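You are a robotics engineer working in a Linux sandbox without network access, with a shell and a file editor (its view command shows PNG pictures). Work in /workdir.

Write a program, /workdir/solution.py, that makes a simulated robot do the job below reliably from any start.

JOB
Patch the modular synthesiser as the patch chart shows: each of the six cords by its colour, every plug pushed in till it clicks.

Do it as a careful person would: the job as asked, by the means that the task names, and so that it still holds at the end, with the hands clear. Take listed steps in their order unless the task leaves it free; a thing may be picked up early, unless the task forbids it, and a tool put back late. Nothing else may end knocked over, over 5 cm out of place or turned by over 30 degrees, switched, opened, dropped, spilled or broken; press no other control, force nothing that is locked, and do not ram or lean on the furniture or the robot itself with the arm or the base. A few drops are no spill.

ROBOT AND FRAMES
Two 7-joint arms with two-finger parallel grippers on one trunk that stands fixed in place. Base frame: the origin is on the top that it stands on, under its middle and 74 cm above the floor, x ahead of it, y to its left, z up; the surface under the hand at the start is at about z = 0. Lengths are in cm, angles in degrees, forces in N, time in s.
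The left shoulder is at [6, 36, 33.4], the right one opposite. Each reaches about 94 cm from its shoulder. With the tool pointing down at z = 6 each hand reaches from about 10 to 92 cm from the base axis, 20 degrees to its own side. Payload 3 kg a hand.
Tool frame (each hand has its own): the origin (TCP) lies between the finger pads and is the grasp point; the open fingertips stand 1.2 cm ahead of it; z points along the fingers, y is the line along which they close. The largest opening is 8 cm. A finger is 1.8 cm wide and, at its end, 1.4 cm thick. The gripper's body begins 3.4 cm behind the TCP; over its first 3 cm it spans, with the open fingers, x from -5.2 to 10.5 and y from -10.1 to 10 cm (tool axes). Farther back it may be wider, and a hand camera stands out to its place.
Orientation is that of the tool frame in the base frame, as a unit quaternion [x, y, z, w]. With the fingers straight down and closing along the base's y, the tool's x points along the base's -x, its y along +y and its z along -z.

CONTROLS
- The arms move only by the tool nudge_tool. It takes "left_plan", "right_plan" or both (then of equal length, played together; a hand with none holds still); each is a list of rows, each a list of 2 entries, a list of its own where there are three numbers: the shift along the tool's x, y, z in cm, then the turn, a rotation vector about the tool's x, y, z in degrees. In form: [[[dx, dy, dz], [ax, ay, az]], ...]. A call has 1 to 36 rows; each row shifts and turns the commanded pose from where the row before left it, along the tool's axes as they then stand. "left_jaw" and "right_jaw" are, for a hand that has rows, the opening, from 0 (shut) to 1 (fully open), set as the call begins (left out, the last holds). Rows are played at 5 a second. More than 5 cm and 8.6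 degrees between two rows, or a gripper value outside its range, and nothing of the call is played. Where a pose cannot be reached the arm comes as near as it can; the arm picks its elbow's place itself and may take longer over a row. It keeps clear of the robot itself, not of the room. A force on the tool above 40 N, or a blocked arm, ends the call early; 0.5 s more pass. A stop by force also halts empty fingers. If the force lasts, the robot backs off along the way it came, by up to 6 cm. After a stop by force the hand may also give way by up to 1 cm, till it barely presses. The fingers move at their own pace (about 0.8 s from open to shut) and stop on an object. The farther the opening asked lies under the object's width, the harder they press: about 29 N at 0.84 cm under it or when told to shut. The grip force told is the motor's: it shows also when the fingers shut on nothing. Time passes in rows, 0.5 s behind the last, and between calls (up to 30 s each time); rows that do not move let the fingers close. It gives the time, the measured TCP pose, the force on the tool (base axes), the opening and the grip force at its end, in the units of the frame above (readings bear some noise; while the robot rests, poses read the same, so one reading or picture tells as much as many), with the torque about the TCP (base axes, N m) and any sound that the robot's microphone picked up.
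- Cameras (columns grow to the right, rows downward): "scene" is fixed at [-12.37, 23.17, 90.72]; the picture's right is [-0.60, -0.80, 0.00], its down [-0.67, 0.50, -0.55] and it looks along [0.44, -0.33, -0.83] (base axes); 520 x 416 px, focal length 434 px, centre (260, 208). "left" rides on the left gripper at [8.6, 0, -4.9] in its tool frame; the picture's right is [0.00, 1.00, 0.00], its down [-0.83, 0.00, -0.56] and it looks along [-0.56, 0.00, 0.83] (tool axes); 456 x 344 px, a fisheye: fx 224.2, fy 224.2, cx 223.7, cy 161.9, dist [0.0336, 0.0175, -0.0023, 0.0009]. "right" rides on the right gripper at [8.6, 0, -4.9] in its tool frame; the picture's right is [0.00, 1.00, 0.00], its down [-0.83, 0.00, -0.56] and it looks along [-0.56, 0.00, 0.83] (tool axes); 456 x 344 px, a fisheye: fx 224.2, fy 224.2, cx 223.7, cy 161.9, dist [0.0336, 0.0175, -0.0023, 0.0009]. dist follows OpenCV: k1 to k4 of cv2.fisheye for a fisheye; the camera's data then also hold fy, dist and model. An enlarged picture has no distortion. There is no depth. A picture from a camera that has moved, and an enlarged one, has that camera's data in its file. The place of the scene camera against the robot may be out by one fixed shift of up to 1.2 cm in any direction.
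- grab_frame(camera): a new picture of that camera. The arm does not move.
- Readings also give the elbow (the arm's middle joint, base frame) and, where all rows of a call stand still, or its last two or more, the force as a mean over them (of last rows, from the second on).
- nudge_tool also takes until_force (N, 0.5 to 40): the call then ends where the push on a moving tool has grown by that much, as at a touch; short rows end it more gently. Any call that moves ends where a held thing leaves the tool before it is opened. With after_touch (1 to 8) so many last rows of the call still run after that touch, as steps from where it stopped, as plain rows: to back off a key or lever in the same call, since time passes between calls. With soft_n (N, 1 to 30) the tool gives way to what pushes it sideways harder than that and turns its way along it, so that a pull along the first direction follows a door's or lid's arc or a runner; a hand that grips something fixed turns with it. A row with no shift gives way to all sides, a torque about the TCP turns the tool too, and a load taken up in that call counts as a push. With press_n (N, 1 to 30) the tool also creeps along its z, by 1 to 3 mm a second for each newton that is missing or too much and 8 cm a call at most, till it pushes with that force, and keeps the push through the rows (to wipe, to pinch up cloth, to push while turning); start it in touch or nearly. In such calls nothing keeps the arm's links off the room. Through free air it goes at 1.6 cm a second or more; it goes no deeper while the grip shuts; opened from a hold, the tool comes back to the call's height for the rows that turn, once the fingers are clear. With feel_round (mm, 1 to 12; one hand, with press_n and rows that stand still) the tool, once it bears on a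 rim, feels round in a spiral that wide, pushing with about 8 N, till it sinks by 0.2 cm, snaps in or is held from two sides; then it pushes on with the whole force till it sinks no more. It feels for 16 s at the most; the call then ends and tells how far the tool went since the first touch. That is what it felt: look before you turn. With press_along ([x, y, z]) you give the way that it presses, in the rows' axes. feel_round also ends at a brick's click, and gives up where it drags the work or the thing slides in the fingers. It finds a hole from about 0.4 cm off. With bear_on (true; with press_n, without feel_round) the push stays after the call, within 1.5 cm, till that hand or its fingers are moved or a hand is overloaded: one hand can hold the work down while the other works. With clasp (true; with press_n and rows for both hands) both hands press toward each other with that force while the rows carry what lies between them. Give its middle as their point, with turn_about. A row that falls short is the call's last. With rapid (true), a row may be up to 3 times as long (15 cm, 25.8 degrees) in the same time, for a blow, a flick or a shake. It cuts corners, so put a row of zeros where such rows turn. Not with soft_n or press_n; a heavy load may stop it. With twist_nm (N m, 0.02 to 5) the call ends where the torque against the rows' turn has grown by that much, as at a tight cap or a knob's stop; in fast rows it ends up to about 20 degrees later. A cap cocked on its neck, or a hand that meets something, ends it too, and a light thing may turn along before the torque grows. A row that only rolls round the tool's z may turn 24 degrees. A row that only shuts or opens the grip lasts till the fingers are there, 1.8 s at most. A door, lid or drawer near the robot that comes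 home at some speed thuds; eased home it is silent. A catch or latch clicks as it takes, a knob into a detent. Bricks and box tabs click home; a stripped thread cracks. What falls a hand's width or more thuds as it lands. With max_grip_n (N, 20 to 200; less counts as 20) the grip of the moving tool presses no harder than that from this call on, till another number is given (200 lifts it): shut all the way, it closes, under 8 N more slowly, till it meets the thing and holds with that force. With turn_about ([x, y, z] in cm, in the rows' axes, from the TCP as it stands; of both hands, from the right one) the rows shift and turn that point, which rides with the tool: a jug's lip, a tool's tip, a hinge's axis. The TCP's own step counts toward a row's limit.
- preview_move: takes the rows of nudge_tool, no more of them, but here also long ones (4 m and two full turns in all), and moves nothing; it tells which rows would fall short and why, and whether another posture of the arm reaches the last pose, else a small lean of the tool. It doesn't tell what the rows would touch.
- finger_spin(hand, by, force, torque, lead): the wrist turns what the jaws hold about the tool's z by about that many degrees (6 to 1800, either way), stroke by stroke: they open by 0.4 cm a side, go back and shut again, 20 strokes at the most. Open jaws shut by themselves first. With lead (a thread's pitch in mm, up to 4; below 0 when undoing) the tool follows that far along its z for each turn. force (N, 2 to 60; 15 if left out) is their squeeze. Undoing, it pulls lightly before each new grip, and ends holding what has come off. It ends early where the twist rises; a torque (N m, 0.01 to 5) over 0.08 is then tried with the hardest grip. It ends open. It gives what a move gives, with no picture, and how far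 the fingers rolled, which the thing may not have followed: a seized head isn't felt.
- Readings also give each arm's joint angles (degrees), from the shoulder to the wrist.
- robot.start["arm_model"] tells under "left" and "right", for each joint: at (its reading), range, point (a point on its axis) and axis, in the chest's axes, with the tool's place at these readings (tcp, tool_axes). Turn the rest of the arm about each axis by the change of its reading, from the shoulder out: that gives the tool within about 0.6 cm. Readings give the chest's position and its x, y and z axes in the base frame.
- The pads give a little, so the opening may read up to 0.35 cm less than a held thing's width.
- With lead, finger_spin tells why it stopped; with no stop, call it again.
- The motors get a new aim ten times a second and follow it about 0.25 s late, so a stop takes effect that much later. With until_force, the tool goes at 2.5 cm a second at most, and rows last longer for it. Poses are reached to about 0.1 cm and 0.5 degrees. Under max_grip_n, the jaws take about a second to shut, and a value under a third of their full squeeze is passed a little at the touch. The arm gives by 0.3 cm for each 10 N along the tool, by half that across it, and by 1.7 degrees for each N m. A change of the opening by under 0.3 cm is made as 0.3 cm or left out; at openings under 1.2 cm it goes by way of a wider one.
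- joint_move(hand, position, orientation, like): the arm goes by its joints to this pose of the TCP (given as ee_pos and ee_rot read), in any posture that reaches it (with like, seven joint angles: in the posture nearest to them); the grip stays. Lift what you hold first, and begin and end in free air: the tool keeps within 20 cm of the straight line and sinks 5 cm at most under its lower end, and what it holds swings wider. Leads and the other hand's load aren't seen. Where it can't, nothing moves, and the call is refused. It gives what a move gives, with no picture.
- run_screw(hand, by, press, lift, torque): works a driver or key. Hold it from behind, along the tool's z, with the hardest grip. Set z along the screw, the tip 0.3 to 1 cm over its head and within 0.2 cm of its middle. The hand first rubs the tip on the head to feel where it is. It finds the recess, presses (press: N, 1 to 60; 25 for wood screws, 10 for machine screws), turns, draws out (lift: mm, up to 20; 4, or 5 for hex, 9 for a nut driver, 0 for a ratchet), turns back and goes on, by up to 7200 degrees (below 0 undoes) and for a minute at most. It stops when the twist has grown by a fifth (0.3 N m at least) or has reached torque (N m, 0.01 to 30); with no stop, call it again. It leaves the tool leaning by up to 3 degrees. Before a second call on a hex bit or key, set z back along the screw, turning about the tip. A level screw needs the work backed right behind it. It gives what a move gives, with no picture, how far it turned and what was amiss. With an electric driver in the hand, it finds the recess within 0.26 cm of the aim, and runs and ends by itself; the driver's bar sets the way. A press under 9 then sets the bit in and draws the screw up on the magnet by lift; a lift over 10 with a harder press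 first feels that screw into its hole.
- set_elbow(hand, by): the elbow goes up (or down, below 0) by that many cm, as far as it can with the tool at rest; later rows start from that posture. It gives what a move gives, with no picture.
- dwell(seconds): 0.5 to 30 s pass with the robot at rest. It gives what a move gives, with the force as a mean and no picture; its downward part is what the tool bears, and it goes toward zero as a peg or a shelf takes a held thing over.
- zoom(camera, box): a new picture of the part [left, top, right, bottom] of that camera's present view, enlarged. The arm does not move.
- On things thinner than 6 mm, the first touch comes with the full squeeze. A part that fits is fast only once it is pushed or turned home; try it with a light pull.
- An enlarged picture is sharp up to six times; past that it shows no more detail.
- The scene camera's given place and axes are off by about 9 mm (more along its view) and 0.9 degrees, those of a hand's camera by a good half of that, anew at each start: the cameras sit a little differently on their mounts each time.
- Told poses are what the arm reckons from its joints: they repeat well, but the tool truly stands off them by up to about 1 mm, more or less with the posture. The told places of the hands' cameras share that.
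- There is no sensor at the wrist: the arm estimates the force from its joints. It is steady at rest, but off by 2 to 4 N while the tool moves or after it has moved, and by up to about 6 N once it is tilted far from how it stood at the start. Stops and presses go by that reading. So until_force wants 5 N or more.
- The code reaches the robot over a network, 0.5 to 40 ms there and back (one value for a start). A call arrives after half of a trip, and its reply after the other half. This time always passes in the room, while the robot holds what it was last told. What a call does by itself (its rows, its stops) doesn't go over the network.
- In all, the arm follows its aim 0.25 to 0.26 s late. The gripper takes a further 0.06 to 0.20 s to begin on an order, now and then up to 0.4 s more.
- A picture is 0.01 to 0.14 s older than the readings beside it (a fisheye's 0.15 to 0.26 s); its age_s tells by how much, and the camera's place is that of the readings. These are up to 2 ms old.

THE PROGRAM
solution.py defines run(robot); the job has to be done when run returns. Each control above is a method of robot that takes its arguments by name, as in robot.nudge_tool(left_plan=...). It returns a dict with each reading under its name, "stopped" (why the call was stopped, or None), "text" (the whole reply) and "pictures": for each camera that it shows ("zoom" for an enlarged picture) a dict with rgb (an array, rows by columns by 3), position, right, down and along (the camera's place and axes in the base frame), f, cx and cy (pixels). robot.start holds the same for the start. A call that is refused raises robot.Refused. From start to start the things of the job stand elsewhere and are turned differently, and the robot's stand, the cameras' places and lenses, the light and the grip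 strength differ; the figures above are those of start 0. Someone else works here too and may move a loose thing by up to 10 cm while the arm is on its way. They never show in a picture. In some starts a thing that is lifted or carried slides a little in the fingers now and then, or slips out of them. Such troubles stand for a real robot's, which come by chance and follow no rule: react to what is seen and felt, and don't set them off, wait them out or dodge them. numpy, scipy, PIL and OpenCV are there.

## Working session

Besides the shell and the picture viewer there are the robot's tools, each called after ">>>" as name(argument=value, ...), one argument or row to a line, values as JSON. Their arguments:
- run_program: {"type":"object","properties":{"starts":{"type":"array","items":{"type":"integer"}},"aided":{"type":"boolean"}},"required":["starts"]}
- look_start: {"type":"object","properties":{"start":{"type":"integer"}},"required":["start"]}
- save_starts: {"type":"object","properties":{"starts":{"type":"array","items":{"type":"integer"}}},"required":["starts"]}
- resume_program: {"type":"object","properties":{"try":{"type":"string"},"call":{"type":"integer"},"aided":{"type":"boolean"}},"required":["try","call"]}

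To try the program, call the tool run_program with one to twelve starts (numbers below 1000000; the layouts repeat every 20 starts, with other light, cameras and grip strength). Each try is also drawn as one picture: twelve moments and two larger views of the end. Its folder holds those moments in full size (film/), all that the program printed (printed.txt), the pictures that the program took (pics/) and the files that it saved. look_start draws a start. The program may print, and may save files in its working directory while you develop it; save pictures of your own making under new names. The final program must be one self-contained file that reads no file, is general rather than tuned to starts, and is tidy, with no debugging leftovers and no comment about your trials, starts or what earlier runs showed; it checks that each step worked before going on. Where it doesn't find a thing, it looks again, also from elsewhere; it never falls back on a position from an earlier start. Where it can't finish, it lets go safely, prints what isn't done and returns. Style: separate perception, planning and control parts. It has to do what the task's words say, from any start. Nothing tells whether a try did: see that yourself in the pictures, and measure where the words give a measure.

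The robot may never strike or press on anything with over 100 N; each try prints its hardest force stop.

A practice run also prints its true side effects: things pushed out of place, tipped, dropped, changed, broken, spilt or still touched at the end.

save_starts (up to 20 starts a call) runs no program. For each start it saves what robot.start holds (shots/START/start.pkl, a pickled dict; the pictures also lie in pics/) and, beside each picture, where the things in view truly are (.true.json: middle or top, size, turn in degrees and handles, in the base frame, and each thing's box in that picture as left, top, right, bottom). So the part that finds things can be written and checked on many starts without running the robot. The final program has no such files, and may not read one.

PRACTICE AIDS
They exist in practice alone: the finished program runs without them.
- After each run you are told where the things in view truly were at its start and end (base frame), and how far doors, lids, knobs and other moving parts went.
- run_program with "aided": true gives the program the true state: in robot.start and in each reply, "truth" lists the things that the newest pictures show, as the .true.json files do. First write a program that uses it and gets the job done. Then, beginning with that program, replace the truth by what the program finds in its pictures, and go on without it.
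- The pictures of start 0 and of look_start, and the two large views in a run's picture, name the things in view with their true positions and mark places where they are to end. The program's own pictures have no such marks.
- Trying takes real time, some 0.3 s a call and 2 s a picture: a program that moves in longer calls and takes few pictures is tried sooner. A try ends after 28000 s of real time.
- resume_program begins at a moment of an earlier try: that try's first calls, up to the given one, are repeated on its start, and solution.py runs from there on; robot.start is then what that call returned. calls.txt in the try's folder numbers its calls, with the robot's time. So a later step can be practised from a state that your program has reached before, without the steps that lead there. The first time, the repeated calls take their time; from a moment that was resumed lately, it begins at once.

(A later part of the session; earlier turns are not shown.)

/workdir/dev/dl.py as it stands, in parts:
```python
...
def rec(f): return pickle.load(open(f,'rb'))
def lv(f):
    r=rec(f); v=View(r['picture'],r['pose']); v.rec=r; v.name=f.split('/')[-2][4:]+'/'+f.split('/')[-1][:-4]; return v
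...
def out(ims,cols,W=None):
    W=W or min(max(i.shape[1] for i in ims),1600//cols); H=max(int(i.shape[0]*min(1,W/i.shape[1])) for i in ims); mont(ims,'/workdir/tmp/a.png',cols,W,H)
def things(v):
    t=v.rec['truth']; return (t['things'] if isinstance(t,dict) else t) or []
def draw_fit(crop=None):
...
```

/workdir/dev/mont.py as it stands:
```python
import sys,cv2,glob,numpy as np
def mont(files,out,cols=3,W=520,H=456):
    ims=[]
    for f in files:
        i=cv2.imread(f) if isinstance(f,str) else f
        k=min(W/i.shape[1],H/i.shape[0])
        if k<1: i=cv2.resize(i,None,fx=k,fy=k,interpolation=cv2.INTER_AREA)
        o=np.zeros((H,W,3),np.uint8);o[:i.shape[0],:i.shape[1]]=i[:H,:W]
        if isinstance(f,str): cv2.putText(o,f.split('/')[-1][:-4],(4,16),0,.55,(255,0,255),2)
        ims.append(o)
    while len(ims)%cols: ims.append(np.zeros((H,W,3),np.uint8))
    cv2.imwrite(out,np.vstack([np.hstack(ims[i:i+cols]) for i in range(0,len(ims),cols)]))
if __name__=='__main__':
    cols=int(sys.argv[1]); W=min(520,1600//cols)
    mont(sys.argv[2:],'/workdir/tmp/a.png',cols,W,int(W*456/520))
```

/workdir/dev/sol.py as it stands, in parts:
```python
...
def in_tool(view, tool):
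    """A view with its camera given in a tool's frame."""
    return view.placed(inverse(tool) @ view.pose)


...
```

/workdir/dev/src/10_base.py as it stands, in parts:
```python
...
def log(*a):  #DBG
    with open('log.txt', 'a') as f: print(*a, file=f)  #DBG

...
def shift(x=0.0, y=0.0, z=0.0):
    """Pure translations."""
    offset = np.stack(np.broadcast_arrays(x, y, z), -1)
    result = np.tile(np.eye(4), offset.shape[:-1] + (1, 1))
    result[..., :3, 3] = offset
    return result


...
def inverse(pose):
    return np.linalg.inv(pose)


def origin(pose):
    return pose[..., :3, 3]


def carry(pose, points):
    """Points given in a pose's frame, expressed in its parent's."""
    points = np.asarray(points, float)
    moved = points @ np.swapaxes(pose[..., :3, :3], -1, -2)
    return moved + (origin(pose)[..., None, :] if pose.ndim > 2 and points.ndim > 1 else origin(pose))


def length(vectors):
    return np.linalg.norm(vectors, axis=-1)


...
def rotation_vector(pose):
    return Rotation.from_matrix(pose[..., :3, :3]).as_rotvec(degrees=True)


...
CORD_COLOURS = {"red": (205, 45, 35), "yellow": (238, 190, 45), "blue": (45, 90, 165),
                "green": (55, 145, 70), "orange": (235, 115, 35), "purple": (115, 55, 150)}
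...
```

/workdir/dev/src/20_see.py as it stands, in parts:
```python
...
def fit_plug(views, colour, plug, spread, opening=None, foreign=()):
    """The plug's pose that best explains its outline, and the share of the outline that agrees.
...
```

```bash
cd /workdir; cat > dev/lg.sh <<'E'
#!/bin/bash
# lg.sh RUN START FROM TO [width]
sed -n "$3,$4p" /workdir/runs/$1_start$2/log.txt | grep -vE "^   (plug|rough|plan|  try|restage)|dwell" | sed -E "s/np.float64//g; s/ +/ /g; s/\[ /[/g; s/nudge_tool/N/; s/joint_move/J/; s/stopped.*passed its limit/PASSED/; s/\(the readings.*//; s/([0-9]\.[0-9]{2})[0-9]+/\1/g" | cut -c1-${5:-190}
E
chmod +x dev/lg.sh; dev/lg.sh 023 46 1335 1395 230; echo; dev/lg.sh 023 45 1190 1240 230
```

```text
 shot v174_offer_left
 t=1590.9 N left p [36.79 -25.58 30.22] F [-1.2 3.3 0.2] w 4.48 q [52 16 6 114 101 42 11] ['stops so far: 2, the hardest at 49 N']
 shot v175_offer_left
 shot v176_offer_right
 fit [-0.15 0. 0.23 -0.06 -17.92 0.02 0.08 -0.08] good 0.58 102 sd [0.03 0.02 0.05 0.4 0.74]
 measured purple right change [-0.15 0. 0.23] [-0.06 -17.92 0. ] 0.58 
 offered [-0.23 0. 0.2 ] -12.2
 t=1594.6 N left p [36.57 -27.31 27.04] F [-1.5 3.7 1.4] w 4.48 q [55 21 5 110 91 38 61] ['stops so far: 2, the hardest at 49 N']
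 t=1596.4 N left p [35.8 -29.96 25.6 ] F [-0.6 7.1 4.5] w 4.48 q [57 26 6 105 91 35 62] ['stops so far: 2, the hardest at 49 N']
 t=1602.3 N left p [35.71 -29.93 25.56] F [-0.9 6.9 3. ] w 1.23 q [57 25 6 106 91 35 62] ['stops so far: 2, the hardest at 49 N']
 t=1603.7 N right p [35.29 -32.18 25.23] F [-0.4 -3.3 -2.2] w 2.97 q [-19 -36 14 164 34 66 -105] ['stops so far: 2, the hardest at 49 N']
 t=1605.4 N right p [35.54 -38.18 31.33] F [1. -2.1 -2.4] w 2.97 q [-26 -39 8 156 25 77 -107] ['stops so far: 2, the hardest at 49 N']
 t=1607.1 N left p [35.7 -29.92 25.51] F [-0.1 1.5 1.1] w 1.23 q [56 26 7 106 91 35 104] ['stops so far: 2, the hardest at 49 N']
 shot v177_held_right
 t=1611.1 N left p [35.88 -29.96 25.6 ] F [0.5 4.1 2.1] w 1.23 q [57 25 6 105 91 35 20] ['stops so far: 2, the hardest at 49 N']
 shot v178_held_right
 shot v179_held_left
 fit [0.11 -0.04 -0.28 -0.42 -1.44 0.07 -0.02 -0.01] good 0.66 128 sd [0.01 0.01 0.02 0.26 0.44]
 measured purple left change [0.11 -0.04 -0.28] [-0.42 -1.44 0. ] 0.66 
 held [-0. -0.04 2.13] [-0.42 -5.41 -0.01]
 t=1614.4 N left p [35.92 -29.97 25.51] F [0.7 2.1 0.5] w 1.23 q [56 26 7 105 91 35 62] ['stops so far: 2, the hardest at 49 N']
 t=1617.6 J right p [33.34 -36.03 62.57] F [1.2 -0.9 -1.2] w 2.97 q [0 -45 0 115 0 105 0] ['stops so far: 2, the hardest at 49 N']
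 t=1620.5 J left p [28.52 -24. 15.98] F [-1.4 0. -0.7] w 1.18 q [72 28 -2 106 2 46 48] ['stops so far: 2, the hardest at 49 N']
 t=1621.4 N left p [28.74 -23.98 13.17] F [-0.4 0.5 -1.8] w 1.18 q [69 32 0 104 6 48 44] ['stops so far: 2, the hardest at 49 N']
 t=1623.4 N left p [28.83 -24.04 9.48] F [-1.2 0.6 -2. ] w 1.18 q [68 36 0 103 6 44 44] ['stops so far: 2, the hardest at 49 N']
 shot v180_aim_left
 holes [0.0, 0.0, 0.0] {}
 aim AMPLIFIER LEVEL False
 fit [-0.02 -0.04 0.06 0.04 3.65 0. 0. 0. ] good 0.65 43 sd [0.08 0.01 0.11 0.33 2.64]
 measured purple left change [-0.02 -0.04 0.06] [0.04 3.65 -0. ] 0.65 
 t=1625.3 N left p [28.76 -23.94 9.14] F [-0.3 0.4 -2.2] w 1.15 q [68 36 0 103 6 45 44] ['stops so far: 2, the hardest at 49 N']
 t=1627.5 N left p [28.77 -24.09 8.62] F [-0.7 0.3 -1.3] w 1.15 q [68 37 1 103 6 44 44] stopped in row 8 (left hand): the force on the tool changed by as much as was asked; the commanded pose now lies on the row's line, as far alo
 peck 1.5 [0.01 -0.09] [-0.7 0.3 -1.3]
 t=1633.4 N left p [29.51 -24.24 7.88] F [-0.9 0. 0.3] w 1.15 q [67 38 1 101 7 44 44] stopped in row 7 (left hand): it sank and bears again, or is held from two sides; the commanded pose is now the measured one ['the left tool wen
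 peck 0.76 [0.75 -0.24] [-0.9 0. 0.3]
 t=1635.4 N left p [29.67 -24.38 6.8 ] F [0.6 1.2 11.6] w 1.15 q [67 40 1 100 6 45 44] ['stops so far: 2, the hardest at 49 N']
 t=1637.3 N left p [29.7 -24.39 6.67] F [0.5 -0.4 18. ] w 1.15 q [67 41 1 99 6 45 43] ['stops so far: 2, the hardest at 49 N']
 t=1639.2 N left p [29.69 -24.4 6.66] F [-0.5 1. 24.1] w 1.15 q [67 40 1 99 6 45 44] ['stops so far: 2, the hardest at 49 N']
 t=1656.0 N left p [29.33 -24.21 6.56] F [0.8 -1. 6.8] w 1.15 q [67 41 2 97 4 49 43] ['the left tool went since the first touch: [-0.36, 0.18, -0.11]', 'stops so far: 2, the hardest at 49 N']
 push False [0.8 -1. 6.8] [29.33 -24.21 6.56]
 t=1657.9 N left p [29.28 -24.11 6.57] F [0.4 -1.4 4.2] w 1.15 q [67 41 2 97 5 49 43] ['stops so far: 2, the hardest at 49 N']
 t=1664.7 N left p [29.29 -24.13 6.68] F [-0.6 0. 0.3] w 1.93 q [67 41 2 97 4 50 43] ['stops so far: 2, the hardest at 49 N']
 t=1666.0 N left p [28.52 -23.89 9.48] F [-1.8 -0.6 -0.6] w 1.93 q [71 34 -1 107 1 39 49] ['stops so far: 2, the hardest at 49 N']
 t=1667.5 N left p [28.53 -23.89 9.48] F [-1.7 -0.5 -0.6] w 0.0 q [71 34 -1 107 1 39 49] ['stops so far: 2, the hardest at 49 N']
 t=1669.5 N left p [28.68 -23.9 7.59] F [-0.1 1.6 18.7] w 0.0 q [70 36 -1 106 1 37 48] ['stops so far: 2, the hardest at 49 N']
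 t=1671.0 N left p [28.56 -23.69 6.76] F [-1.1 -0.8 4.5] w 0.06 q [70 37 -1 106 1 37 49] PASSED at 524 N 
 t=1673.0 N left p [28.11 -24.63 6.95] F [-1.4 0.9 0.2] w 0.0 q [71 38 -1 104 1 39 50] PASSED at 52 N 
 t=1689.8 N left p [28. -24.4 6.66] F [-1.2 -0.5 6.6] w 0.0 q [72 39 -2 103 -1 40 50] ['the left tool went since the first touch: [-0.12, 0.25, -0.16]', 'stops so far: 4, the hardest at 524 N']
 push False [-1.2 -0.5 6.6] [28. -24.4 6.66]
 t=1691.7 N left p [27.96 -24.32 6.69] F [-0.8 -1.2 3.4] w 0.0 q [72 39 -2 104 -1 40 51] ['stops so far: 4, the hardest at 524 N']
 t=1693.9 N left p [27.97 -24.36 6.79] F [-2.3 0. -0.6] w 1.88 q [72 38 -2 104 -1 40 51] ['stops so far: 4, the hardest at 524 N']
 RESULT purple AMPLIFIER LEVEL left False 1693.9
 t=1694.9 N left p [28.43 -23.87 7.3 ] F [-1.3 -0.7 -0.2] w 1.88 q [70 37 -1 106 0 37 50] ['stops so far: 4, the hardest at 524 N']
 MISS [-0.15 -0.07 -0.4 ] [0.49 0.15 0.31]
 t=1695.6 N left p [28.53 -23.96 7.71] F [-0.4 -0.1 -1.2] w 1.9 q [70 36 0 106 1 37 49] ['stops so far: 4, the hardest at 524 N']
 t=1697.0 N left p [28.53 -23.98 7.76] F [-0.1 0.2 -1.6] w 0.22 q [70 36 0 106 1 37 49] ['stops so far: 4, the hardest at 524 N']
MISHAP purple the left hand has lost the barrel 1697.0
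 t=1698.3 N left p [28.52 -23.98 7.77] F [-0.6 -0.2 -1.4] w 2.52 q [70 36 0 106 1 37 49] ['stops so far: 4, the hardest at 524 N']

 t=1289.0 N left p [31.97 4.84 22.45] F [-3.7 0.1 -0.3] w 4.52 q [20 5 0 154 87 89 21] 
 t=1290.7 N left p [31.95 4.84 22.44] F [-3.2 0.9 -0.3] w 1.06 q [20 5 0 154 87 89 21] 
 t=1292.0 N right p [31. 2.7 23.28] F [0.5 1.2 1.3] w 2.97 q [48 -9 10 146 -5 38 -6] 
 t=1293.7 N right p [28.89 -0.51 31.03] F [0.2 0.6 0.2] w 2.97 q [51 -23 8 147 -2 50 -9] 
 t=1295.4 N left p [31.95 4.84 22.45] F [-1.8 1. 0.2] w 1.06 q [19 5 1 154 88 89 63] 
 shot v161_held_right
 t=1299.3 N left p [31.92 4.85 22.46] F [-1. -3.2 2.1] w 1.09 q [18 5 2 154 87 89 -21] 
 shot v162_held_right
 shot v163_held_left
 fit [0.08 -0. -0.51 -0.16 3.32 0.01 0.01 -0.04] good 0.59 109 sd [0.01 0.01 0.02 0.31 0.62]
 measured blue left change [0.08 -0. -0.51] [-0.16 3.32 0. ] 0.59 ERR [0.01 -0.03 -0.61] tilt -0.4
 held [0.07 -0. 2.18] [-0.16 3.21 -0. ]
 t=1302.4 N left p [31.94 4.86 22.46] F [-1.9 -0.3 0.3] w 1.09 q [18 5 2 154 88 88 22] 
 t=1304.6 J right p [33.29 -35.99 62.65] F [2.7 -0.8 -0.6] w 2.97 q [0 -45 0 115 0 105 0] 
 t=1306.1 J left p [27.26 6.48 18.39] F [-0.7 -0.5 0. ] w 1.09 q [24 2 6 149 56 75 47] 
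 t=1308.3 J left p [28.44 -6.94 15.96] F [0.5 1.4 2.4] w 1.09 q [58 6 4 140 -1 34 93] 
 t=1309.2 N left p [28.39 -6.9 13.18] F [-1.1 -1.5 2.8] w 1.09 q [60 10 3 141 -8 30 100] 
 t=1311.2 N left p [28.4 -6.87 9.66] F [0.8 0.8 3.2] w 1.09 q [60 15 3 140 -9 25 100] 
 shot v164_aim_left
 holes [0.02, 0.02, -0.04] {'OSCILLATOR SQUARE': 0.05, 'OSCILLATOR TRIANGLE': 0.05}
 aim OSCILLATOR TRIANGLE True
 fit [-0.05 0. 0.7 0.28 -10.75 0. 0. 0. ] good 0.76 37 sd [0.11 0.01 0.12 0.33 2.67]
 measured blue left change [-0.05 0. 0.7 ] [0.28 -10.75 0. ] 0.76 ERR [0.15 0.03 0.1 ] tilt 6.5
 t=1313.2 N left p [28.43 -6.88 9.16] F [-0.9 1.6 4.8] w 1.09 q [60 16 2 140 -10 25 101] 
 t=1314.5 N left p [28.43 -6.88 9.16] F [-0.2 2.5 2.7] w 1.09 q [60 16 2 140 -10 25 101] stopped in row 4 (left hand): the force on the tool changed by as much as was asked; the commanded pose now lies on the row's line, as far al
 peck 2.02 [0.01 -0. ] [-0.2 2.5 2.7]
 t=1331.4 N left p [28.38 -6.76 8.7 ] F [-0.5 -2. 8.5] w 1.09 q [60 16 3 141 -9 23 101] ['the left tool went since the first touch: [-0.03, 0.13, -0.45]']
 peck 1.56 [-0.04 0.12] [-0.5 -2. 8.5]
 t=1332.3 N left p [28.15 -6.79 8.79] F [0.6 -0.2 1.2] w 1.09 q [60 16 2 140 -11 24 101] 
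 t=1333.4 N left p [28.08 -6.88 8.72] F [0.2 1.5 2.4] w 1.09 q [60 16 2 140 -11 24 101] stopped in row 3 (left hand): the force on the tool changed by as much as was asked; the commanded pose now lies on the row's line, as far alo
 peck 1.58 [-0.34 -0. ] [0.2 1.5 2.4]
 t=1350.3 N left p [28.63 -6.65 7.93] F [-0.7 4.5 11.9] w 1.09 q [59 18 3 140 -10 23 99] ['the left tool went since the first touch: [0.51, 0.25, -0.76]']
 peck 0.79 [0.21 0.23] [-0.7 4.5 11.9]
 t=1352.2 N left p [28.67 -6.61 7.91] F [-0.4 0.3 10.9] w 1.09 q [58 18 4 140 -8 23 96] 
 t=1354.2 N left p [29.03 -6.4 7.37] F [7.1 4.9 16.5] w 1.09 q [55 18 6 140 -6 21 93] 
 t=1356.1 N left p [29.24 -6.27 6.56] F [2.9 5.9 22.5] w 1.09 q [55 20 6 141 -6 19 93] 
 t=1372.8 N left p [29.31 -6.17 6.53] F [-6. 1.9 14.2] w 1.09 q [55 20 6 140 -5 20 93] ['the left tool went since the first touch: [0.06, 0.09, -0.03]']
 push False [-6. 1.9 14.2] [29.31 -6.17 6.53]
 t=1374.7 N left p [29.41 -5.99 6.53] F [1.2 -0.8 4.8] w 1.09 q [54 20 6 141 -5 20 92] 
 t=1376.0 N left p [29.4 -6. 6.49] F [0. -1.3 2.4] w 1.88 q [54 20 6 141 -5 20 92] 
 t=1377.3 N left p [28.44 -6.8 9.57] F [0.1 0.6 0.4] w 1.88 q [55 15 6 140 -3 25 94] 
 t=1378.8 N left p [28.45 -6.8 9.59] F [-0.4 1.1 1.2] w 0.0 q [55 15 6 140 -3 25 94] 
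 t=1380.8 N left p [28.57 -6.96 7.4 ] F [0. 0.8 14.5] w 0.0 q [56 19 6 140 -5 21 96] 
 t=1382.7 N left p [28.71 -7.05 7.45] F [-1. 1.4 26.2] w 0.0 q [54 19 7 141 -3 19 94] 
 t=1384.6 N left p [28.71 -7.08 7.43] F [-1. 1.2 28.1] w 0.0 q [56 19 6 140 -4 19 95] 
 t=1386.6 N left p [29.03 -7.02 7.44] F [-0.8 0.6 1.9] w 0.0 q [55 19 6 140 -4 20 95] PASSED at 80 N 
 push False [-0.8 0.6 1.9] [29.03 -7.02 7.44]
 t=1388.5 N left p [29.07 -6.96 7.42] F [-0.4 0.6 5. ] w 0.0 q [55 19 6 140 -4 20 95] ['stops so far: 1, the hardest at 80 N']
 t=1390.0 N left p [29.08 -6.96 7.31] F [-0.3 0.5 0.3] w 1.91 q [55 19 6 140 -4 20 95] ['stops so far: 1, the hardest at 80 N']
```

```bash
cd /workdir; cat > dev/ins.py <<'E'
import re,sys,glob
for d in sorted(glob.glob('/workdir/runs/%s_*'%sys.argv[1])):
    print('==',d[-2:]); cur={}
    for l in open(d+'/log.txt'):
        l=re.sub(r' +',' ',l.replace('np.float64','')).replace('[ ','[').strip()
        if l.startswith('shot') and '_aim' in l: cur={'v':l.split()[1][:4],'peck':[],'held':held,'err':err}
        elif l.startswith('measured'): err=(l.split('ERR')[1] if 'ERR' in l else '')+' s'+re.search(r'\] (\d\.\d+)',l).group(1)
        elif l.startswith('held'): held=l.split('] [')[0][4:]+'] '+l.split('] [')[1].split()[1]
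        elif l.startswith('holes'): cur['holes']=re.sub(r'(\.\d\d)\d',r'\1',l.split('{')[0][6:])+str(l.count(':'))
        elif l.startswith('aim'): cur['shows']=l.split()[-1][0]
        elif l.startswith('peck'): cur['peck'].append(' '.join(l.split('] [')[0].split()[1:])+']')
        elif l.startswith('RESULT') or (l.startswith('MISHAP') and 'find the hole' in l):
            ok=' True ' in l
            if len(sys.argv)>2 or len(cur['peck'])>1 or not ok or cur['shows']!='T': print(cur['v'],' '.join(x[:4] for x in l.split()[1:5]),ok,'held',cur['held'],'ERR',cur['err'],'|',cur['holes'],cur['shows'],cur['peck'])
E
python3 dev/ins.py 023; grep -c RESULT runs/023*/log.txt
```

```text
== 42
== 43
v079 red KEYS PITC left True held  [0.1 0.02 2.01] 0.13 ERR  [0.03 0.05 -0.18] tilt 0.1 s0.78 | [0.10, 0.03, -0.14] 2 T ['1.67 [0.07 0.02]', '0.79 [-0.08 -0.03]']
v089 red OSCI PITC left True held  [0.08 0.03 2.26] -1.23 ERR  [0.03 0.08 -0.15] tilt -0.1 s0.78 | [-0.00, -0.02, -0.0] 4 T ['1.41 [0.02 -0.05]', '0.58 [-0. -0.01]']
== 44
v114 blue the pin does False held  [0. 0.01 1.86] 1.33 ERR  [-0.03 -0.03 -0.69] tilt 0.1 s0.47 | [0.00, -0.02, -0.00] 1 F ['1.95 [-0.01 -0.02]', '1.22 [-0.07 -0.04]', '1.98 [-0.21 -0.16]', '1.34 [-0.21 -0.09]', '1.93 [0.22 0.14]', '1.2 [-0.05 0.16]']
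v175 gree WOBB SINE left True held  [0.04 0.01 2.29] -0.31 ERR  [-0.09 0.09 -0.04] tilt 0.4 s0.73 | [-0.02, -0.00, -0.01] 2 T ['1.31 [0.05 0.02]', '0.5 [0.02 0.08]']
v189 blue OSCI TRIA left True held  [-0.01 0. 1.82] 0.26 ERR  [-0.06 0.03 -0.52] tilt 1.8 s0.53 | [-0.00, 0.00, -0.00] 2 T ['1.07 [-0.05 -0.03]', '0.98 [0.05 -0.1]']
v214 blue FILT INPU left True held  [-0.29 -0.02 2. ] -14.26 ERR  [-0. 0.05 -0.19] tilt 1.0 s0.61 | [0.03, 0.03, -0.1] 2 T ['1.09 [-0.07 0.01]', '0.69 [-0.13 0.06]']
== 45
v059 oran FILT OUT left True held  [0.09 0.01 2.06] -7.35 ERR  [0.15 0.02 -0.07] tilt -5.9 s0.66 | [0.03, -0.0, -0.00] 3 T ['1.09 [0.18 -0.11]', '0.68 [-0.17 0.44]']
v087 yell KEYS GATE left True held  [0.03 0.01 2.19] 1.09 ERR  [0.02 0.02 0.05] tilt 1.0 s0.77 | [0.04, 0.02, 0.00] 2 T ['1.25 [-0.03 -0.04]', '0.49 [0.03 0.01]']
v097 yell ENVE GATE left True held  [0.17 0.03 2.41] 2.66 ERR  [0.06 0.03 -0. ] tilt -0.1 s0.79 | [0.04, 0.02, -0.03] 4 T ['1.31 [0.01 -0.02]', '0.53 [0.05 0.03]']
v123 purp AMPL LEVE left True held  [0.05 0. 2.2 ] 1.43 ERR  s0.53 | [0.01, 0.02, 0.00] 2 T ['1.7 [0.05 -0.05]', '0.85 [0.07 0.04]']
v164 blue OSCI TRIA left False held  [0.07 -0. 2.18] 3.21 ERR  [0.01 -0.03 -0.61] tilt -0.4 s0.59 | [0.02, 0.02, -0.04] 2 T ['2.02 [0.01 -0.]', '1.56 [-0.04 0.12]', '1.58 [-0.34 -0.]', '0.79 [0.21 0.23]']
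v174 blue FILT INPU left True held  [0.07 -0. 2.12] 0.26 ERR  [0. -0.01 -0.32] tilt 1.0 s0.55 | [0.00, 0.01, 0.00] 1 T ['1.13 [0.03 0.01]', '0.75 [0.13 -0.05]']
== 46
v071 red OSCI PITC left True held  [0.07 -0.03 2.16] 0.61 ERR  [-0. -0.04 -0.11] tilt 0.8 s0.89 | [0.01, -0.01, 0.02] 5 T ['1.34 [0.06 0.]', '0.03 [0.01 0.05]']
v093 yell KEYS GATE left True held  [-0.1 -0.04 2.41] -3.03 ERR  [0.06 -0. -0.09] tilt -0.5 s0.79 | [0.03, -0.01, 0.01] 2 T ['1.33 [-0.02 -0.03]', '0.44 [0.01 0.19]']
v112 blue OSCI TRIA left True held  [0.12 -0.01 2.02] 2.73 ERR  [-0.02 0.07 -0.08] tilt 0.7 s0.83 | [0.02, -0.01, 0.03] 2 T ['1.25 [0.03 -0.03]', '0.47 [-0.01 -0.]']
v134 blue FILT INPU left True held  [-0.26 -0. 2.13] -9.74 ERR  [0.01 0.02 -0.36] tilt 0.3 s0.57 | [0.01, -0.01, 0.00] 1 T ['1.61 [0.02 0.02]', '0.76 [-0.04 0.1]']
v170 purp AMPL LEVE left False held  [0.13 -0.03 1.84] 3.17 ERR  s0.76 | [-0.00, -0.04, 0.00] 1 T ['1.3 [0.03 0.01]', '0.59 [-0.01 0.08]']
v180 purp AMPL LEVE left False held  [-0. -0.04 2.13] -5.41 ERR  s0.66 | [0.0, 0.0, 0.0] 0 F ['1.5 [0.01 -0.09]', '0.76 [0.75 -0.24]']
== 50
v066 red OSCI PITC left True held  [0.02 0.01 2.25] -0.38 ERR  [0.05 0.03 -0.14] tilt 0.7 s0.84 | [-0.03, -0.04, 0.04] 5 T ['1.47 [0.02 -0.01]', '0.58 [0.06 0.08]']
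v181 blue OSCI TRIA left True held  [-0.08 -0. 2.09] -2.65 ERR  [0.06 0. -0.55] tilt 1.6 s0.56 | [0.00, -0.04, -0.00] 1 F ['1.8 [-0.03 -0.02]', '0.63 [0.03 0.13]']
== 51
v027 gree FILT SWEE left True held  [-0.04 0.04 2.35] 0.32 ERR  [-0.12 -0.05 -0.11] tilt 2.2 s0.78 | [0.02, -0.03, -0.03] 5 T ['1.3 [0.07 -0.01]', '0.51 [0.08 0.1]']
v058 oran AMPL INPU left True held  [-0. 0.03 2.27] -1.38 ERR  [-0.13 -0.01 -0.14] tilt 1.3 s0.85 | [0.03, -0.00, -0.03] 4 T ['1.3 [0.06 -0.]', '0.39 [0.06 0.07]']
v086 yell KEYS GATE left True held  [0.15 0.04 2.38] 3.88 ERR  [-0.09 0.09 -0.07] tilt 0.3 s0.85 | [0.01, 0.01, 0.01] 3 T ['1.22 [-0.02 0.]', '0.43 [0.02 -0.02]']
v113 blue OSCI TRIA left True held  [0.04 -0. 2.14] 0.61 ERR  [-0.02 0.01 -0.57] tilt -0.1 s0.63 | [0.07, 0.02, 0.00] 2 F ['0.93 [0.07 0.02]']
v143 purp AMPL LEVE left True held  [-0.02 0.05 2.63] 1.08 ERR  s0.77 | [0.00, -0.01, 0.01] 1 T ['1.23 [0.05 0.02]', '-0.04 [0.08 0.11]']
v158 red KEYS PITC left True held  [-0.22 0.01 2.33] -6.08 ERR  [-0.12 0.02 -0.07] tilt -0.4 s0.75 | [0.03, -0.01, 0.02] 1 T ['1.37 [0. 0.01]', '0.51 [0.15 0.09]']
== 54
v039 gree FILT SWEE righ True held  [0.06 0.01 2.35] -1. ERR  [0.05 0.04 -0.03] tilt 0.0 s0.79 | [-0.00, -0.00, -0.01] 5 T ['1.31 [-0.01 0.09]', '0.45 [0.01 0.04]']
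v195 gree FILT SWEE righ False held  [0.02 0.02 2.41] 1.32 ERR  [0.06 0.04 -0.02] tilt 0.7 s0.75 | [-0.00, 0.01, -0.01] 2 T ['0.77 [-0. -0.03]']
v229 gree FILT SWEE righ True held  [0.11 -0.04 2.61] 3.8 ERR  [0.01 0.1 -0.04] tilt -0.3 s0.73 | [-0.03, 0.01, -0.03] 2 T ['1.15 [0.12 -0.05]', '0.59 [0.06 -0.13]']
v241 gree FILT SWEE righ False held  [-0.01 -0. 2.42] -0.58 ERR  [-0.01 -0. -0.03] tilt 0.7 s0.85 | [-0.01, 0.00, -0.02] 2 T ['0.7 [0.01 0.03]']
runs/023_start42/log.txt:14
runs/023_start43/log.txt:9
runs/023_start44/log.txt:12
runs/023_start45/log.txt:12
runs/023_start46/log.txt:13
runs/023_start50/log.txt:10
runs/023_start51/log.txt:11
runs/023_start54/log.txt:18
```

```bash
cd /workdir/dev; cat > t15.py <<'E'
from dl import *
import collections
from multiprocessing import Pool
sol.log=lambda *a:0
def job(fs):
    vs=[lv(f) for f in fs]
    for v in vs: v.cast=v.rec['cast']
    note=vs[0].rec['note']; c,h=note['colour'],note['holder']
    V=[in_tool(v,v.rec['tools'][h]) for v in vs]
    found,share=fit_plug(V,c,note['grip'],(0.2, 0.03, 0.35, 0.7, 7),vs[-1].rec['widths'][h],(0,1))
    plug=vs[-1].rec['tools'][h]@found; ctr=carry(plug,(0,0,-1.2))
    t=min((x for x in things(vs[-1]) if x['name']==c+' patch plug'),key=lambda x:length(np.array(x['centre'])-ctr),default=None)
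    err=np.full(4,np.nan) if t is None else np.r_[-carry(inverse(plug@shift(z=-1.2)),t['centre']),np.degrees(np.arccos(abs(plug[2,2])))-t['tilt']]
    return vs[0].name,c,share,err,origin(inverse(note['grip'])@found),rotation_vector(inverse(note['grip'])@found)[1],draw_fit(2.6)
if __name__=='__main__':
    fs=sorted(glob.glob('/workdir/runs/%s_*/v*_%s_*.pkl'%(sys.argv[1],sys.argv[2])))
    with Pool(2) as p: R=p.map(job,[fs[i:i+3] for i in range(0,len(fs),3)])
    for c in CORD_COLOURS:
        r=[x for x in R if x[1]==c]; E=np.array([x[3] for x in r])
        print(c,len(r),'share',np.percentile([x[2] for x in r],[0,50]),'mean',np.mean(E,0),'sd',np.std(E,0),'change',np.mean([x[4] for x in r],0),np.std([x[4] for x in r],0))
    bad=sorted(R,key=lambda x:-np.nan_to_num(length(x[3]/[.08,.08,.15,2]))-6*(x[2]<.62))[:8]; ims=[]
    for x in bad: print(x[0],x[1],round(x[2],2),x[3],x[4],round(x[5],1)); ims+=x[6]
    out(ims,6)
E
time python3 t15.py 023 held
```

```text
red 16 share [0.7  0.81] mean [-0.01  0.02 -0.08  0.38] sd [0.05 0.04 0.05 0.47] change [ 0.04  0.   -0.14] [0.05 0.01 0.16]
yellow 16 share [0.63 0.78] mean [-0.    0.02 -0.06 -1.02] sd [0.07 0.03 0.07 4.88] change [ 0.05  0.01 -0.09] [0.08 0.03 0.15]
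blue 16 share [0.68 0.82] mean [-0.02  0.01 -0.06  0.18] sd [0.03 0.03 0.03 0.45] change [ 0.07 -0.   -0.11] [0.05 0.02 0.18]
green 23 share [0.59 0.82] mean [-0.01  0.03 -0.06 -0.04] sd [0.06 0.03 0.07 1.12] change [ 0.06 -0.   -0.06] [0.08 0.02 0.25]
orange 16 share [0.69 0.79] mean [-0.02  0.03 -0.09 -0.22] sd [0.07 0.03 0.05 1.24] change [ 0.03  0.01 -0.13] [0.06 0.01 0.12]
purple 13 share [0.76 0.81] mean [nan nan nan nan] sd [nan nan nan nan] change [ 0.08 -0.   -0.16] [0.08 0.03 0.15]
start54/v124_held_left yellow 0.64 [ -0.02   0.04  -0.01 -19.85] [ 0.07 -0.01  0.1 ] 0.7
start54/v226_held_left green 0.59 [ 0.06  0.09 -0.03 -4.36] [ 0.06 -0.05  0.3 ] -1.5
start45/v056_held_right orange 0.69 [ 0.1   0.02 -0.02 -4.76] [-0.01  0.   -0.38] -5.6
start44/v092_held_right yellow 0.63 [-0.18  0.   -0.05  0.44] [-0.09  0.04  0.03] -1.7
start43/v051_held_right orange 0.85 [-0.12  0.04 -0.21  0.74] [-0.02  0.01 -0.11] -1.5
start51/v034_held_right green 0.87 [-0.12  0.05 -0.18  0.58] [ 0.01  0.03 -0.01] -1.3
start51/v024_held_right green 0.77 [-0.11 -0.05 -0.11  2.18] [-0.    0.04 -0.02] -0.0
start51/v055_held_right orange 0.81 [-0.13 -0.01 -0.14  0.74] [-0.04  0.03  0.05] -1.9
real	0m15.755s
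user	0m29.170s
sys	0m0.790s
```

View /workdir/tmp/a.png

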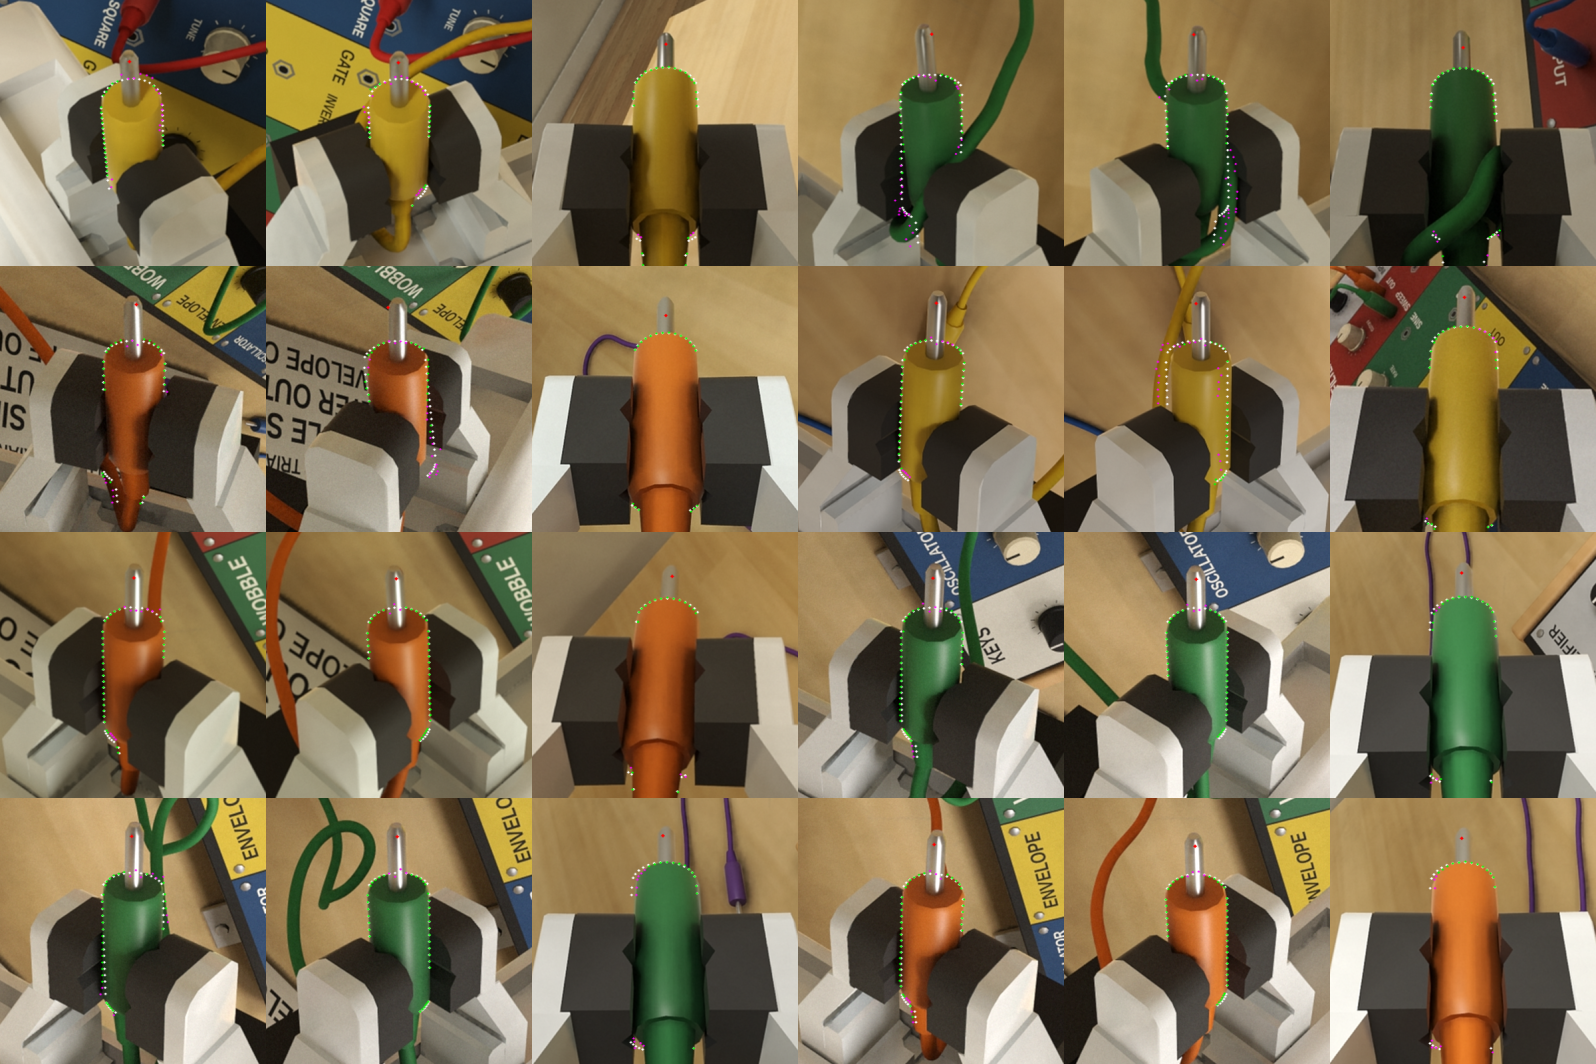

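```bash
cd /workdir/dev; python3 t15.py 023 offer; grep -B3 "sits badly" ../runs/023*/log.txt | grep -E "measured|offered" | cut -c15-170
```

```text
red 16 share [0.69 0.74] mean [-0.05  0.02  0.08  0.19] sd [0.05 0.06 0.12 1.53] change [-0.03  0.01  0.15] [0.08 0.02 0.12]
yellow 16 share [0.62 0.76] mean [-0.03  0.02  0.07 -1.42] sd [0.05 0.06 0.13 5.14] change [-0.05  0.    0.11] [0.09 0.02 0.15]
blue 18 share [0.61 0.75] mean [-0.05  0.02  0.07 -0.38] sd [0.06 0.05 0.15 1.44] change [-0.05 -0.    0.29] [0.1  0.02 0.22]
green 23 share [0.49 0.75] mean [-0.08  0.02  0.05 -0.7 ] sd [0.04 0.03 0.15 1.84] change [-0.01  0.01  0.24] [0.1  0.02 0.16]
orange 18 share [0.68 0.74] mean [-0.09  0.    0.05 -0.13] sd [0.06 0.03 0.11 1.1 ] change [-0.11  0.    0.08] [0.09 0.02 0.1 ]
purple 13 share [0.69 0.79] mean [nan nan nan nan] sd [nan nan nan nan] change [-0.03  0.01  0.2 ] [0.12 0.02 0.21]
start54/v121_offer_right yellow 0.78 [  0.    -0.03   0.   -20.69] [-0.07  0.01  0.1 ] -4.2
start54/v223_offer_right green 0.49 [-0.   -0.02 -0.33 -3.21] [0.11 0.   0.03] -7.9
start44/v183_offer_left blue 0.61 [-0.12  0.09  0.11 -1.34] [-0.11  0.01  0.19] -0.9
start54/v235_offer_right green 0.6 [-0.11  0.05 -0.1  -1.88] [-0.04  0.06  0.19] -5.7
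start51/v101_offer_right blue 0.61 [ 0.11  0.04 -0.17  0.74] [-0.   -0.02 -0.02] -15.1
start51/v080_offer_left yellow 0.62 [-0.04  0.   -0.11 -1.88] [-0.01  0.01 -0.06] -4.5
start54/v189_offer_right green 0.59 [-0.02 -0.   -0.05 -0.48] [0.05 0.02 0.07] -3.2
start44/v048_offer_left orange 0.75 [-0.22  0.03  0.18  0.25] [-0.17 -0.01  0.26] -3.8
art43/log.txt-  measured blue right change [0.   0.   0.66] [-0.62  0.51 -0.  ] 0.76 ERR [0.01 0.05 0.05] tilt 0.9
art43/log.txt-  offered [-0.02  0.    0.68] 0.6
art51/log.txt-  measured blue left change [ 0.54 -0.03  0.15] [-0.6 -5.6  0. ] 0.36 ERR [ 0.49  0.03 -0.04] tilt 8.7
art51/log.txt-  offered [-0.18  0.   -0.02] -26.3
art54/log.txt-  measured orange left change [ 0.08  0.02 -0.32] [ 0.96 -7.   -0.  ] 0.56 ERR [ 0.01 -0.02 -0.27] tilt 1.6
art54/log.txt-  offered [ 0.03  0.02 -0.23] -30.9
art54/log.txt-  measured orange left change [0.05 0.02 0.06] [ 0.69 -4.7   0.  ] 0.51 ERR [-0.03  0.01  0.01] tilt 1.1
art54/log.txt-  offered [-0.1   0.02  0.04] -24.4
```

View /workdir/tmp/a.png

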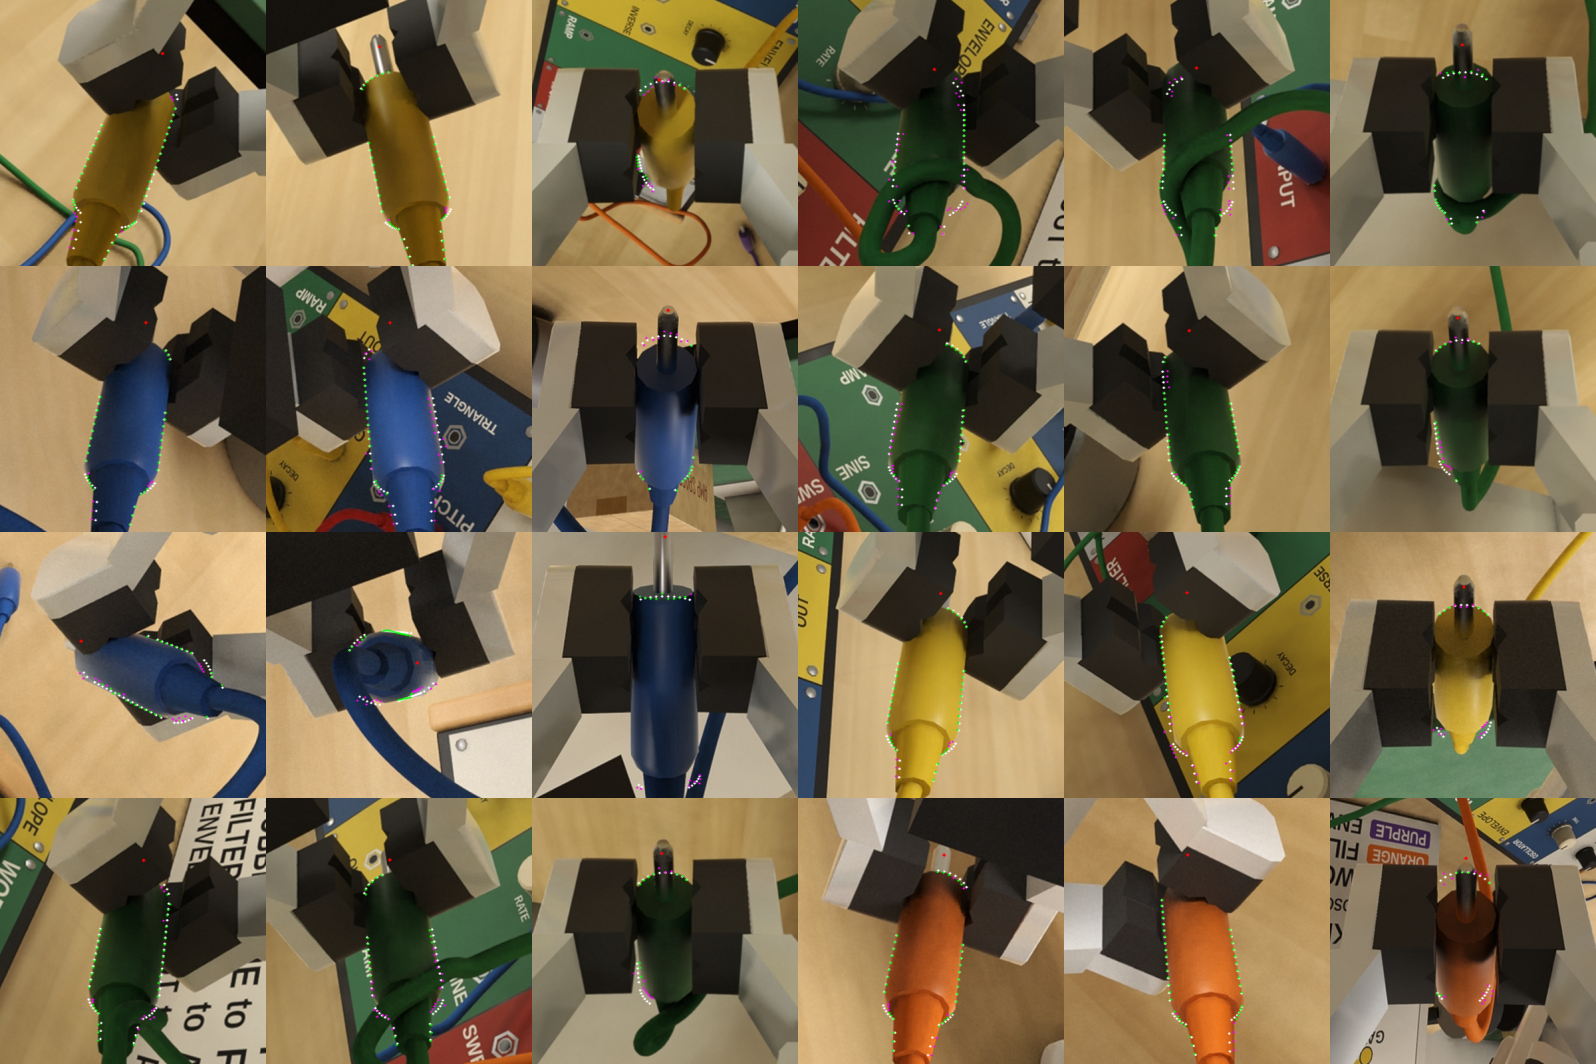

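```bash
cd /workdir; dev/lg.sh 023 54 1245 1272 200;  dev/lg.sh 023 43 655 676 200; grep -n -B7 UNPLUG runs/023_start54/log.txt | grep -E "shot|known" | sed -E 's/.*(green[^o]*).*/\1/' | head -12; ls runs/023_start54/ | sed -n '125,155p' | tr '\n' ' '
```

```text
 shot v159_aim_right
 holes [-0.01, -0.00, -0.01] {'OSCILLATOR SQUARE': 0.01, 'OSCILLATOR TRIANGLE': 0.02}
 aim OSCILLATOR TRIANGLE True
 fit [0.07 -0. 0.31 -0.16 -2.23 0. 0. 0. ] good 0.31 35 sd [0.16 0.02 0.11 0.4 4.71]
 measured blue right change [0.07 -0. 0.31] [-0.16 -2.23 0. ] 0.31 ERR [0.07 -0.05 0.22] tilt 2.5
 t=1516.8 N right p [28.54 23.2 9.27] F [0.5 0.3 4. ] w 1.1 q [69 33 0 109 -3 36 41] ['stops so far: 1, the hardest at 45 N']
 t=1519.3 N right p [28.53 23.16 8.1 ] F [2.8 0.3 7.3] w 1.1 q [69 34 1 110 -2 34 41] ['stops so far: 1, the hardest at 45 N']
 peck 0.84 [0.01 -0.05] [2.8 0.3 7.3]
 t=1521.2 N right p [28.53 23.14 7.78] F [0. -1.8 14.4] w 1.1 q [69 35 1 110 -2 34 41] ['stops so far: 1, the hardest at 45 N']
 t=1523.2 N right p [28.53 23.17 7.34] F [-0.7 0. 16.7] w 1.1 q [69 35 0 110 -3 33 41] ['heard: snap', 'stops so far: 1, the hardest at 45 N']
 push True [-0.7 0. 16.7] [28.53 23.17 7.34]
 t=1525.1 N right p [28.53 23.18 7.34] F [0.2 0.7 3.4] w 1.1 q [69 35 0 109 -3 34 41] ['stops so far: 1, the hardest at 45 N']
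 t=1526.4 N right p [28.53 23.18 7.34] F [-0.1 0.6 3.1] w 1.91 q [69 35 0 109 -3 34 41] ['stops so far: 1, the hardest at 45 N']
 RESULT blue OSCILLATOR TRIANGLE right True 1526.4
 t=1527.5 N right p [28.57 23.11 15.93] F [-0.6 1. 2.6] w 1.91 q [68 26 1 110 -3 42 41] ['stops so far: 1, the hardest at 45 N']
 t=1528.7 J right p [33.36 19.65 18.83] F [-8.5 5.9 -10.6] w 1.84 q [64 22 0 112 0 46 37] PASSED at 51 N 
 POSTURE wanted [17 -22 2 113 0 84 13]
MISHAP blue the right arm was PASSED at 51 N 
 t=1530.4 N left p [33.37 36.03 62.64] F [-0.8 1.5 0.5] w 2.97 q [0 -45 0 115 0 105 0] ['stops so far: 2, the hardest at 51 N']
 t=1533.3 N right p [33.14 19.67 18.37] F [-0.8 0.7 -0.4] w 2.51 q [64 22 1 112 0 45 37] ['stops so far: 2, the hardest at 51 N']
real 2339.12
PLAN purple 3.4 right AMPLIFIER LEVEL 1533.3 (array([35.68, -23.69, 0.6 ]), (-70.0))
 t=1536.3 J right p [37.81 13.58 14.5 ] F [-14.3 15. 2.4] w 2.46 q [58 22 -1 119 3 40 37] PASSED at 49 N 
 POSTURE wanted [35 17 -8 140 6 23 40]
 t=730.7 J right p [43.13 -22.89 53.97] F [0.4 -1.2 -0.6] w 2.96 q [19 -29 2 117 -3 90 5] 
 t=732.8 J right p [26.94 10.12 8.39] F [2.3 -2. -0.2] w 2.96 q [60 21 6 131 -13 35 14] 
 shot v090_pick_right
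 t=735.6 N right p [26.9 9.59 4.95] F [0.8 0.2 0.2] w 2.47 q [53 26 12 131 -21 31 -23] 
 shot v091_pick_right
 fit [0.08 -0.05 0.22 -1.78 4.55 0. 0. 0. ] good 0.78 128 sd [0.03 0.01 0.01 0.33 0.75]
 pick yellow right [27.1 9.18 0.68] pitch 4.5 rise 0.0 share 0.78 vs planned [-0.1 -0. 0.08] ERR [-0.01 0.06 -0.06] tilt -4.5
 t=737.8 N right p [26.98 9.4 3.24] F [0.7 -0.6 0.8] w 2.47 q [53 28 11 130 -21 30 -21] 
 t=739.3 N right p [27.08 9.11 1.55] F [1.6 -0.5 2. ] w 2.47 q [54 31 10 130 -23 28 -20] 
 t=740.6 N right p [27.08 9.1 1.56] F [1.5 -0.2 1.4] w 1.04 q [54 31 10 130 -23 28 -20] 
 t=741.5 N right p [27.1 9.44 3.47] F [1. 0.2 -2.3] w 1.04 q [53 28 11 130 -21 30 -21] 
 t=744.9 N right p [27.49 7.79 19.81] F [1.3 -2.3 -4.9] w 1.04 q [47 6 18 132 -8 52 -33] PASSED at 65 N 
MISHAP yellow the right hand fell short (PASSED at 65 N 
 t=746.2 N left p [33.29 35.97 62.62] F [-0.8 0.3 -1.5] w 2.52 q [0 -45 0 115 0 105 0] ['stops so far: 1, the hardest at 65 N']
 t=747.8 N right p [27.62 7.16 20.51] F [1.6 -5.3 -7.1] w 1.04 q [46 4 18 132 -7 54 -34] stopped in row 5 (right hand): the force on the tool changed by as much as was asked; the commanded pose now li
 t=749.6 J right p [37.9 -0.99 23.28] F [-5.3 0.8 -13.6] w 1.04 q [38 1 11 131 -5 59 -41] PASSED at 51 N 
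 POSTURE wanted [-2 -21 -10 125 -11 80 -59]
green': ([([36.5, -13.9], -158)], 11), '
green': ([([45.7, -8.5], -158)], 0), '
green': ([([37.6, -16.0], -15)], 4), '
green': ([([38.6, -15.3], -8)], 6), '
green': ([([34.2, -10.6], -165)], 0), '
green': ([([36.6, -11.2], -15)], 1), '
2285-   shot v280_spot_left
green': ([([36.4, -28.6], -158), ([31.5, -38.2], 98)], 17), '
v118_spot_right.pkl v119_pick_left.pkl v120_pick_left.pkl v121_offer_right.pkl v122_offer_right.pkl v123_offer_left.pkl v124_held_left.pkl v125_held_left.pkl v126_held_right.pkl v127_aim_right.pkl v128_spot_left.pkl v129_pick_left.pkl v130_pick_left.pkl v131_spot_left.pkl v132_pick_left.pkl v133_pick_left.pkl v134_offer_right.pkl v135_offer_right.pkl v136_offer_left.pkl v137_held_left.pkl v138_held_left.pkl v139_held_right.pkl v140_aim_right.pkl v141_pick_left.pkl v142_pick_left.pkl v143_offer_right.pkl v144_offer_right.pkl v145_offer_left.pkl v146_held_left.pkl v147_held_left.pkl v148_held_right.pkl 
```

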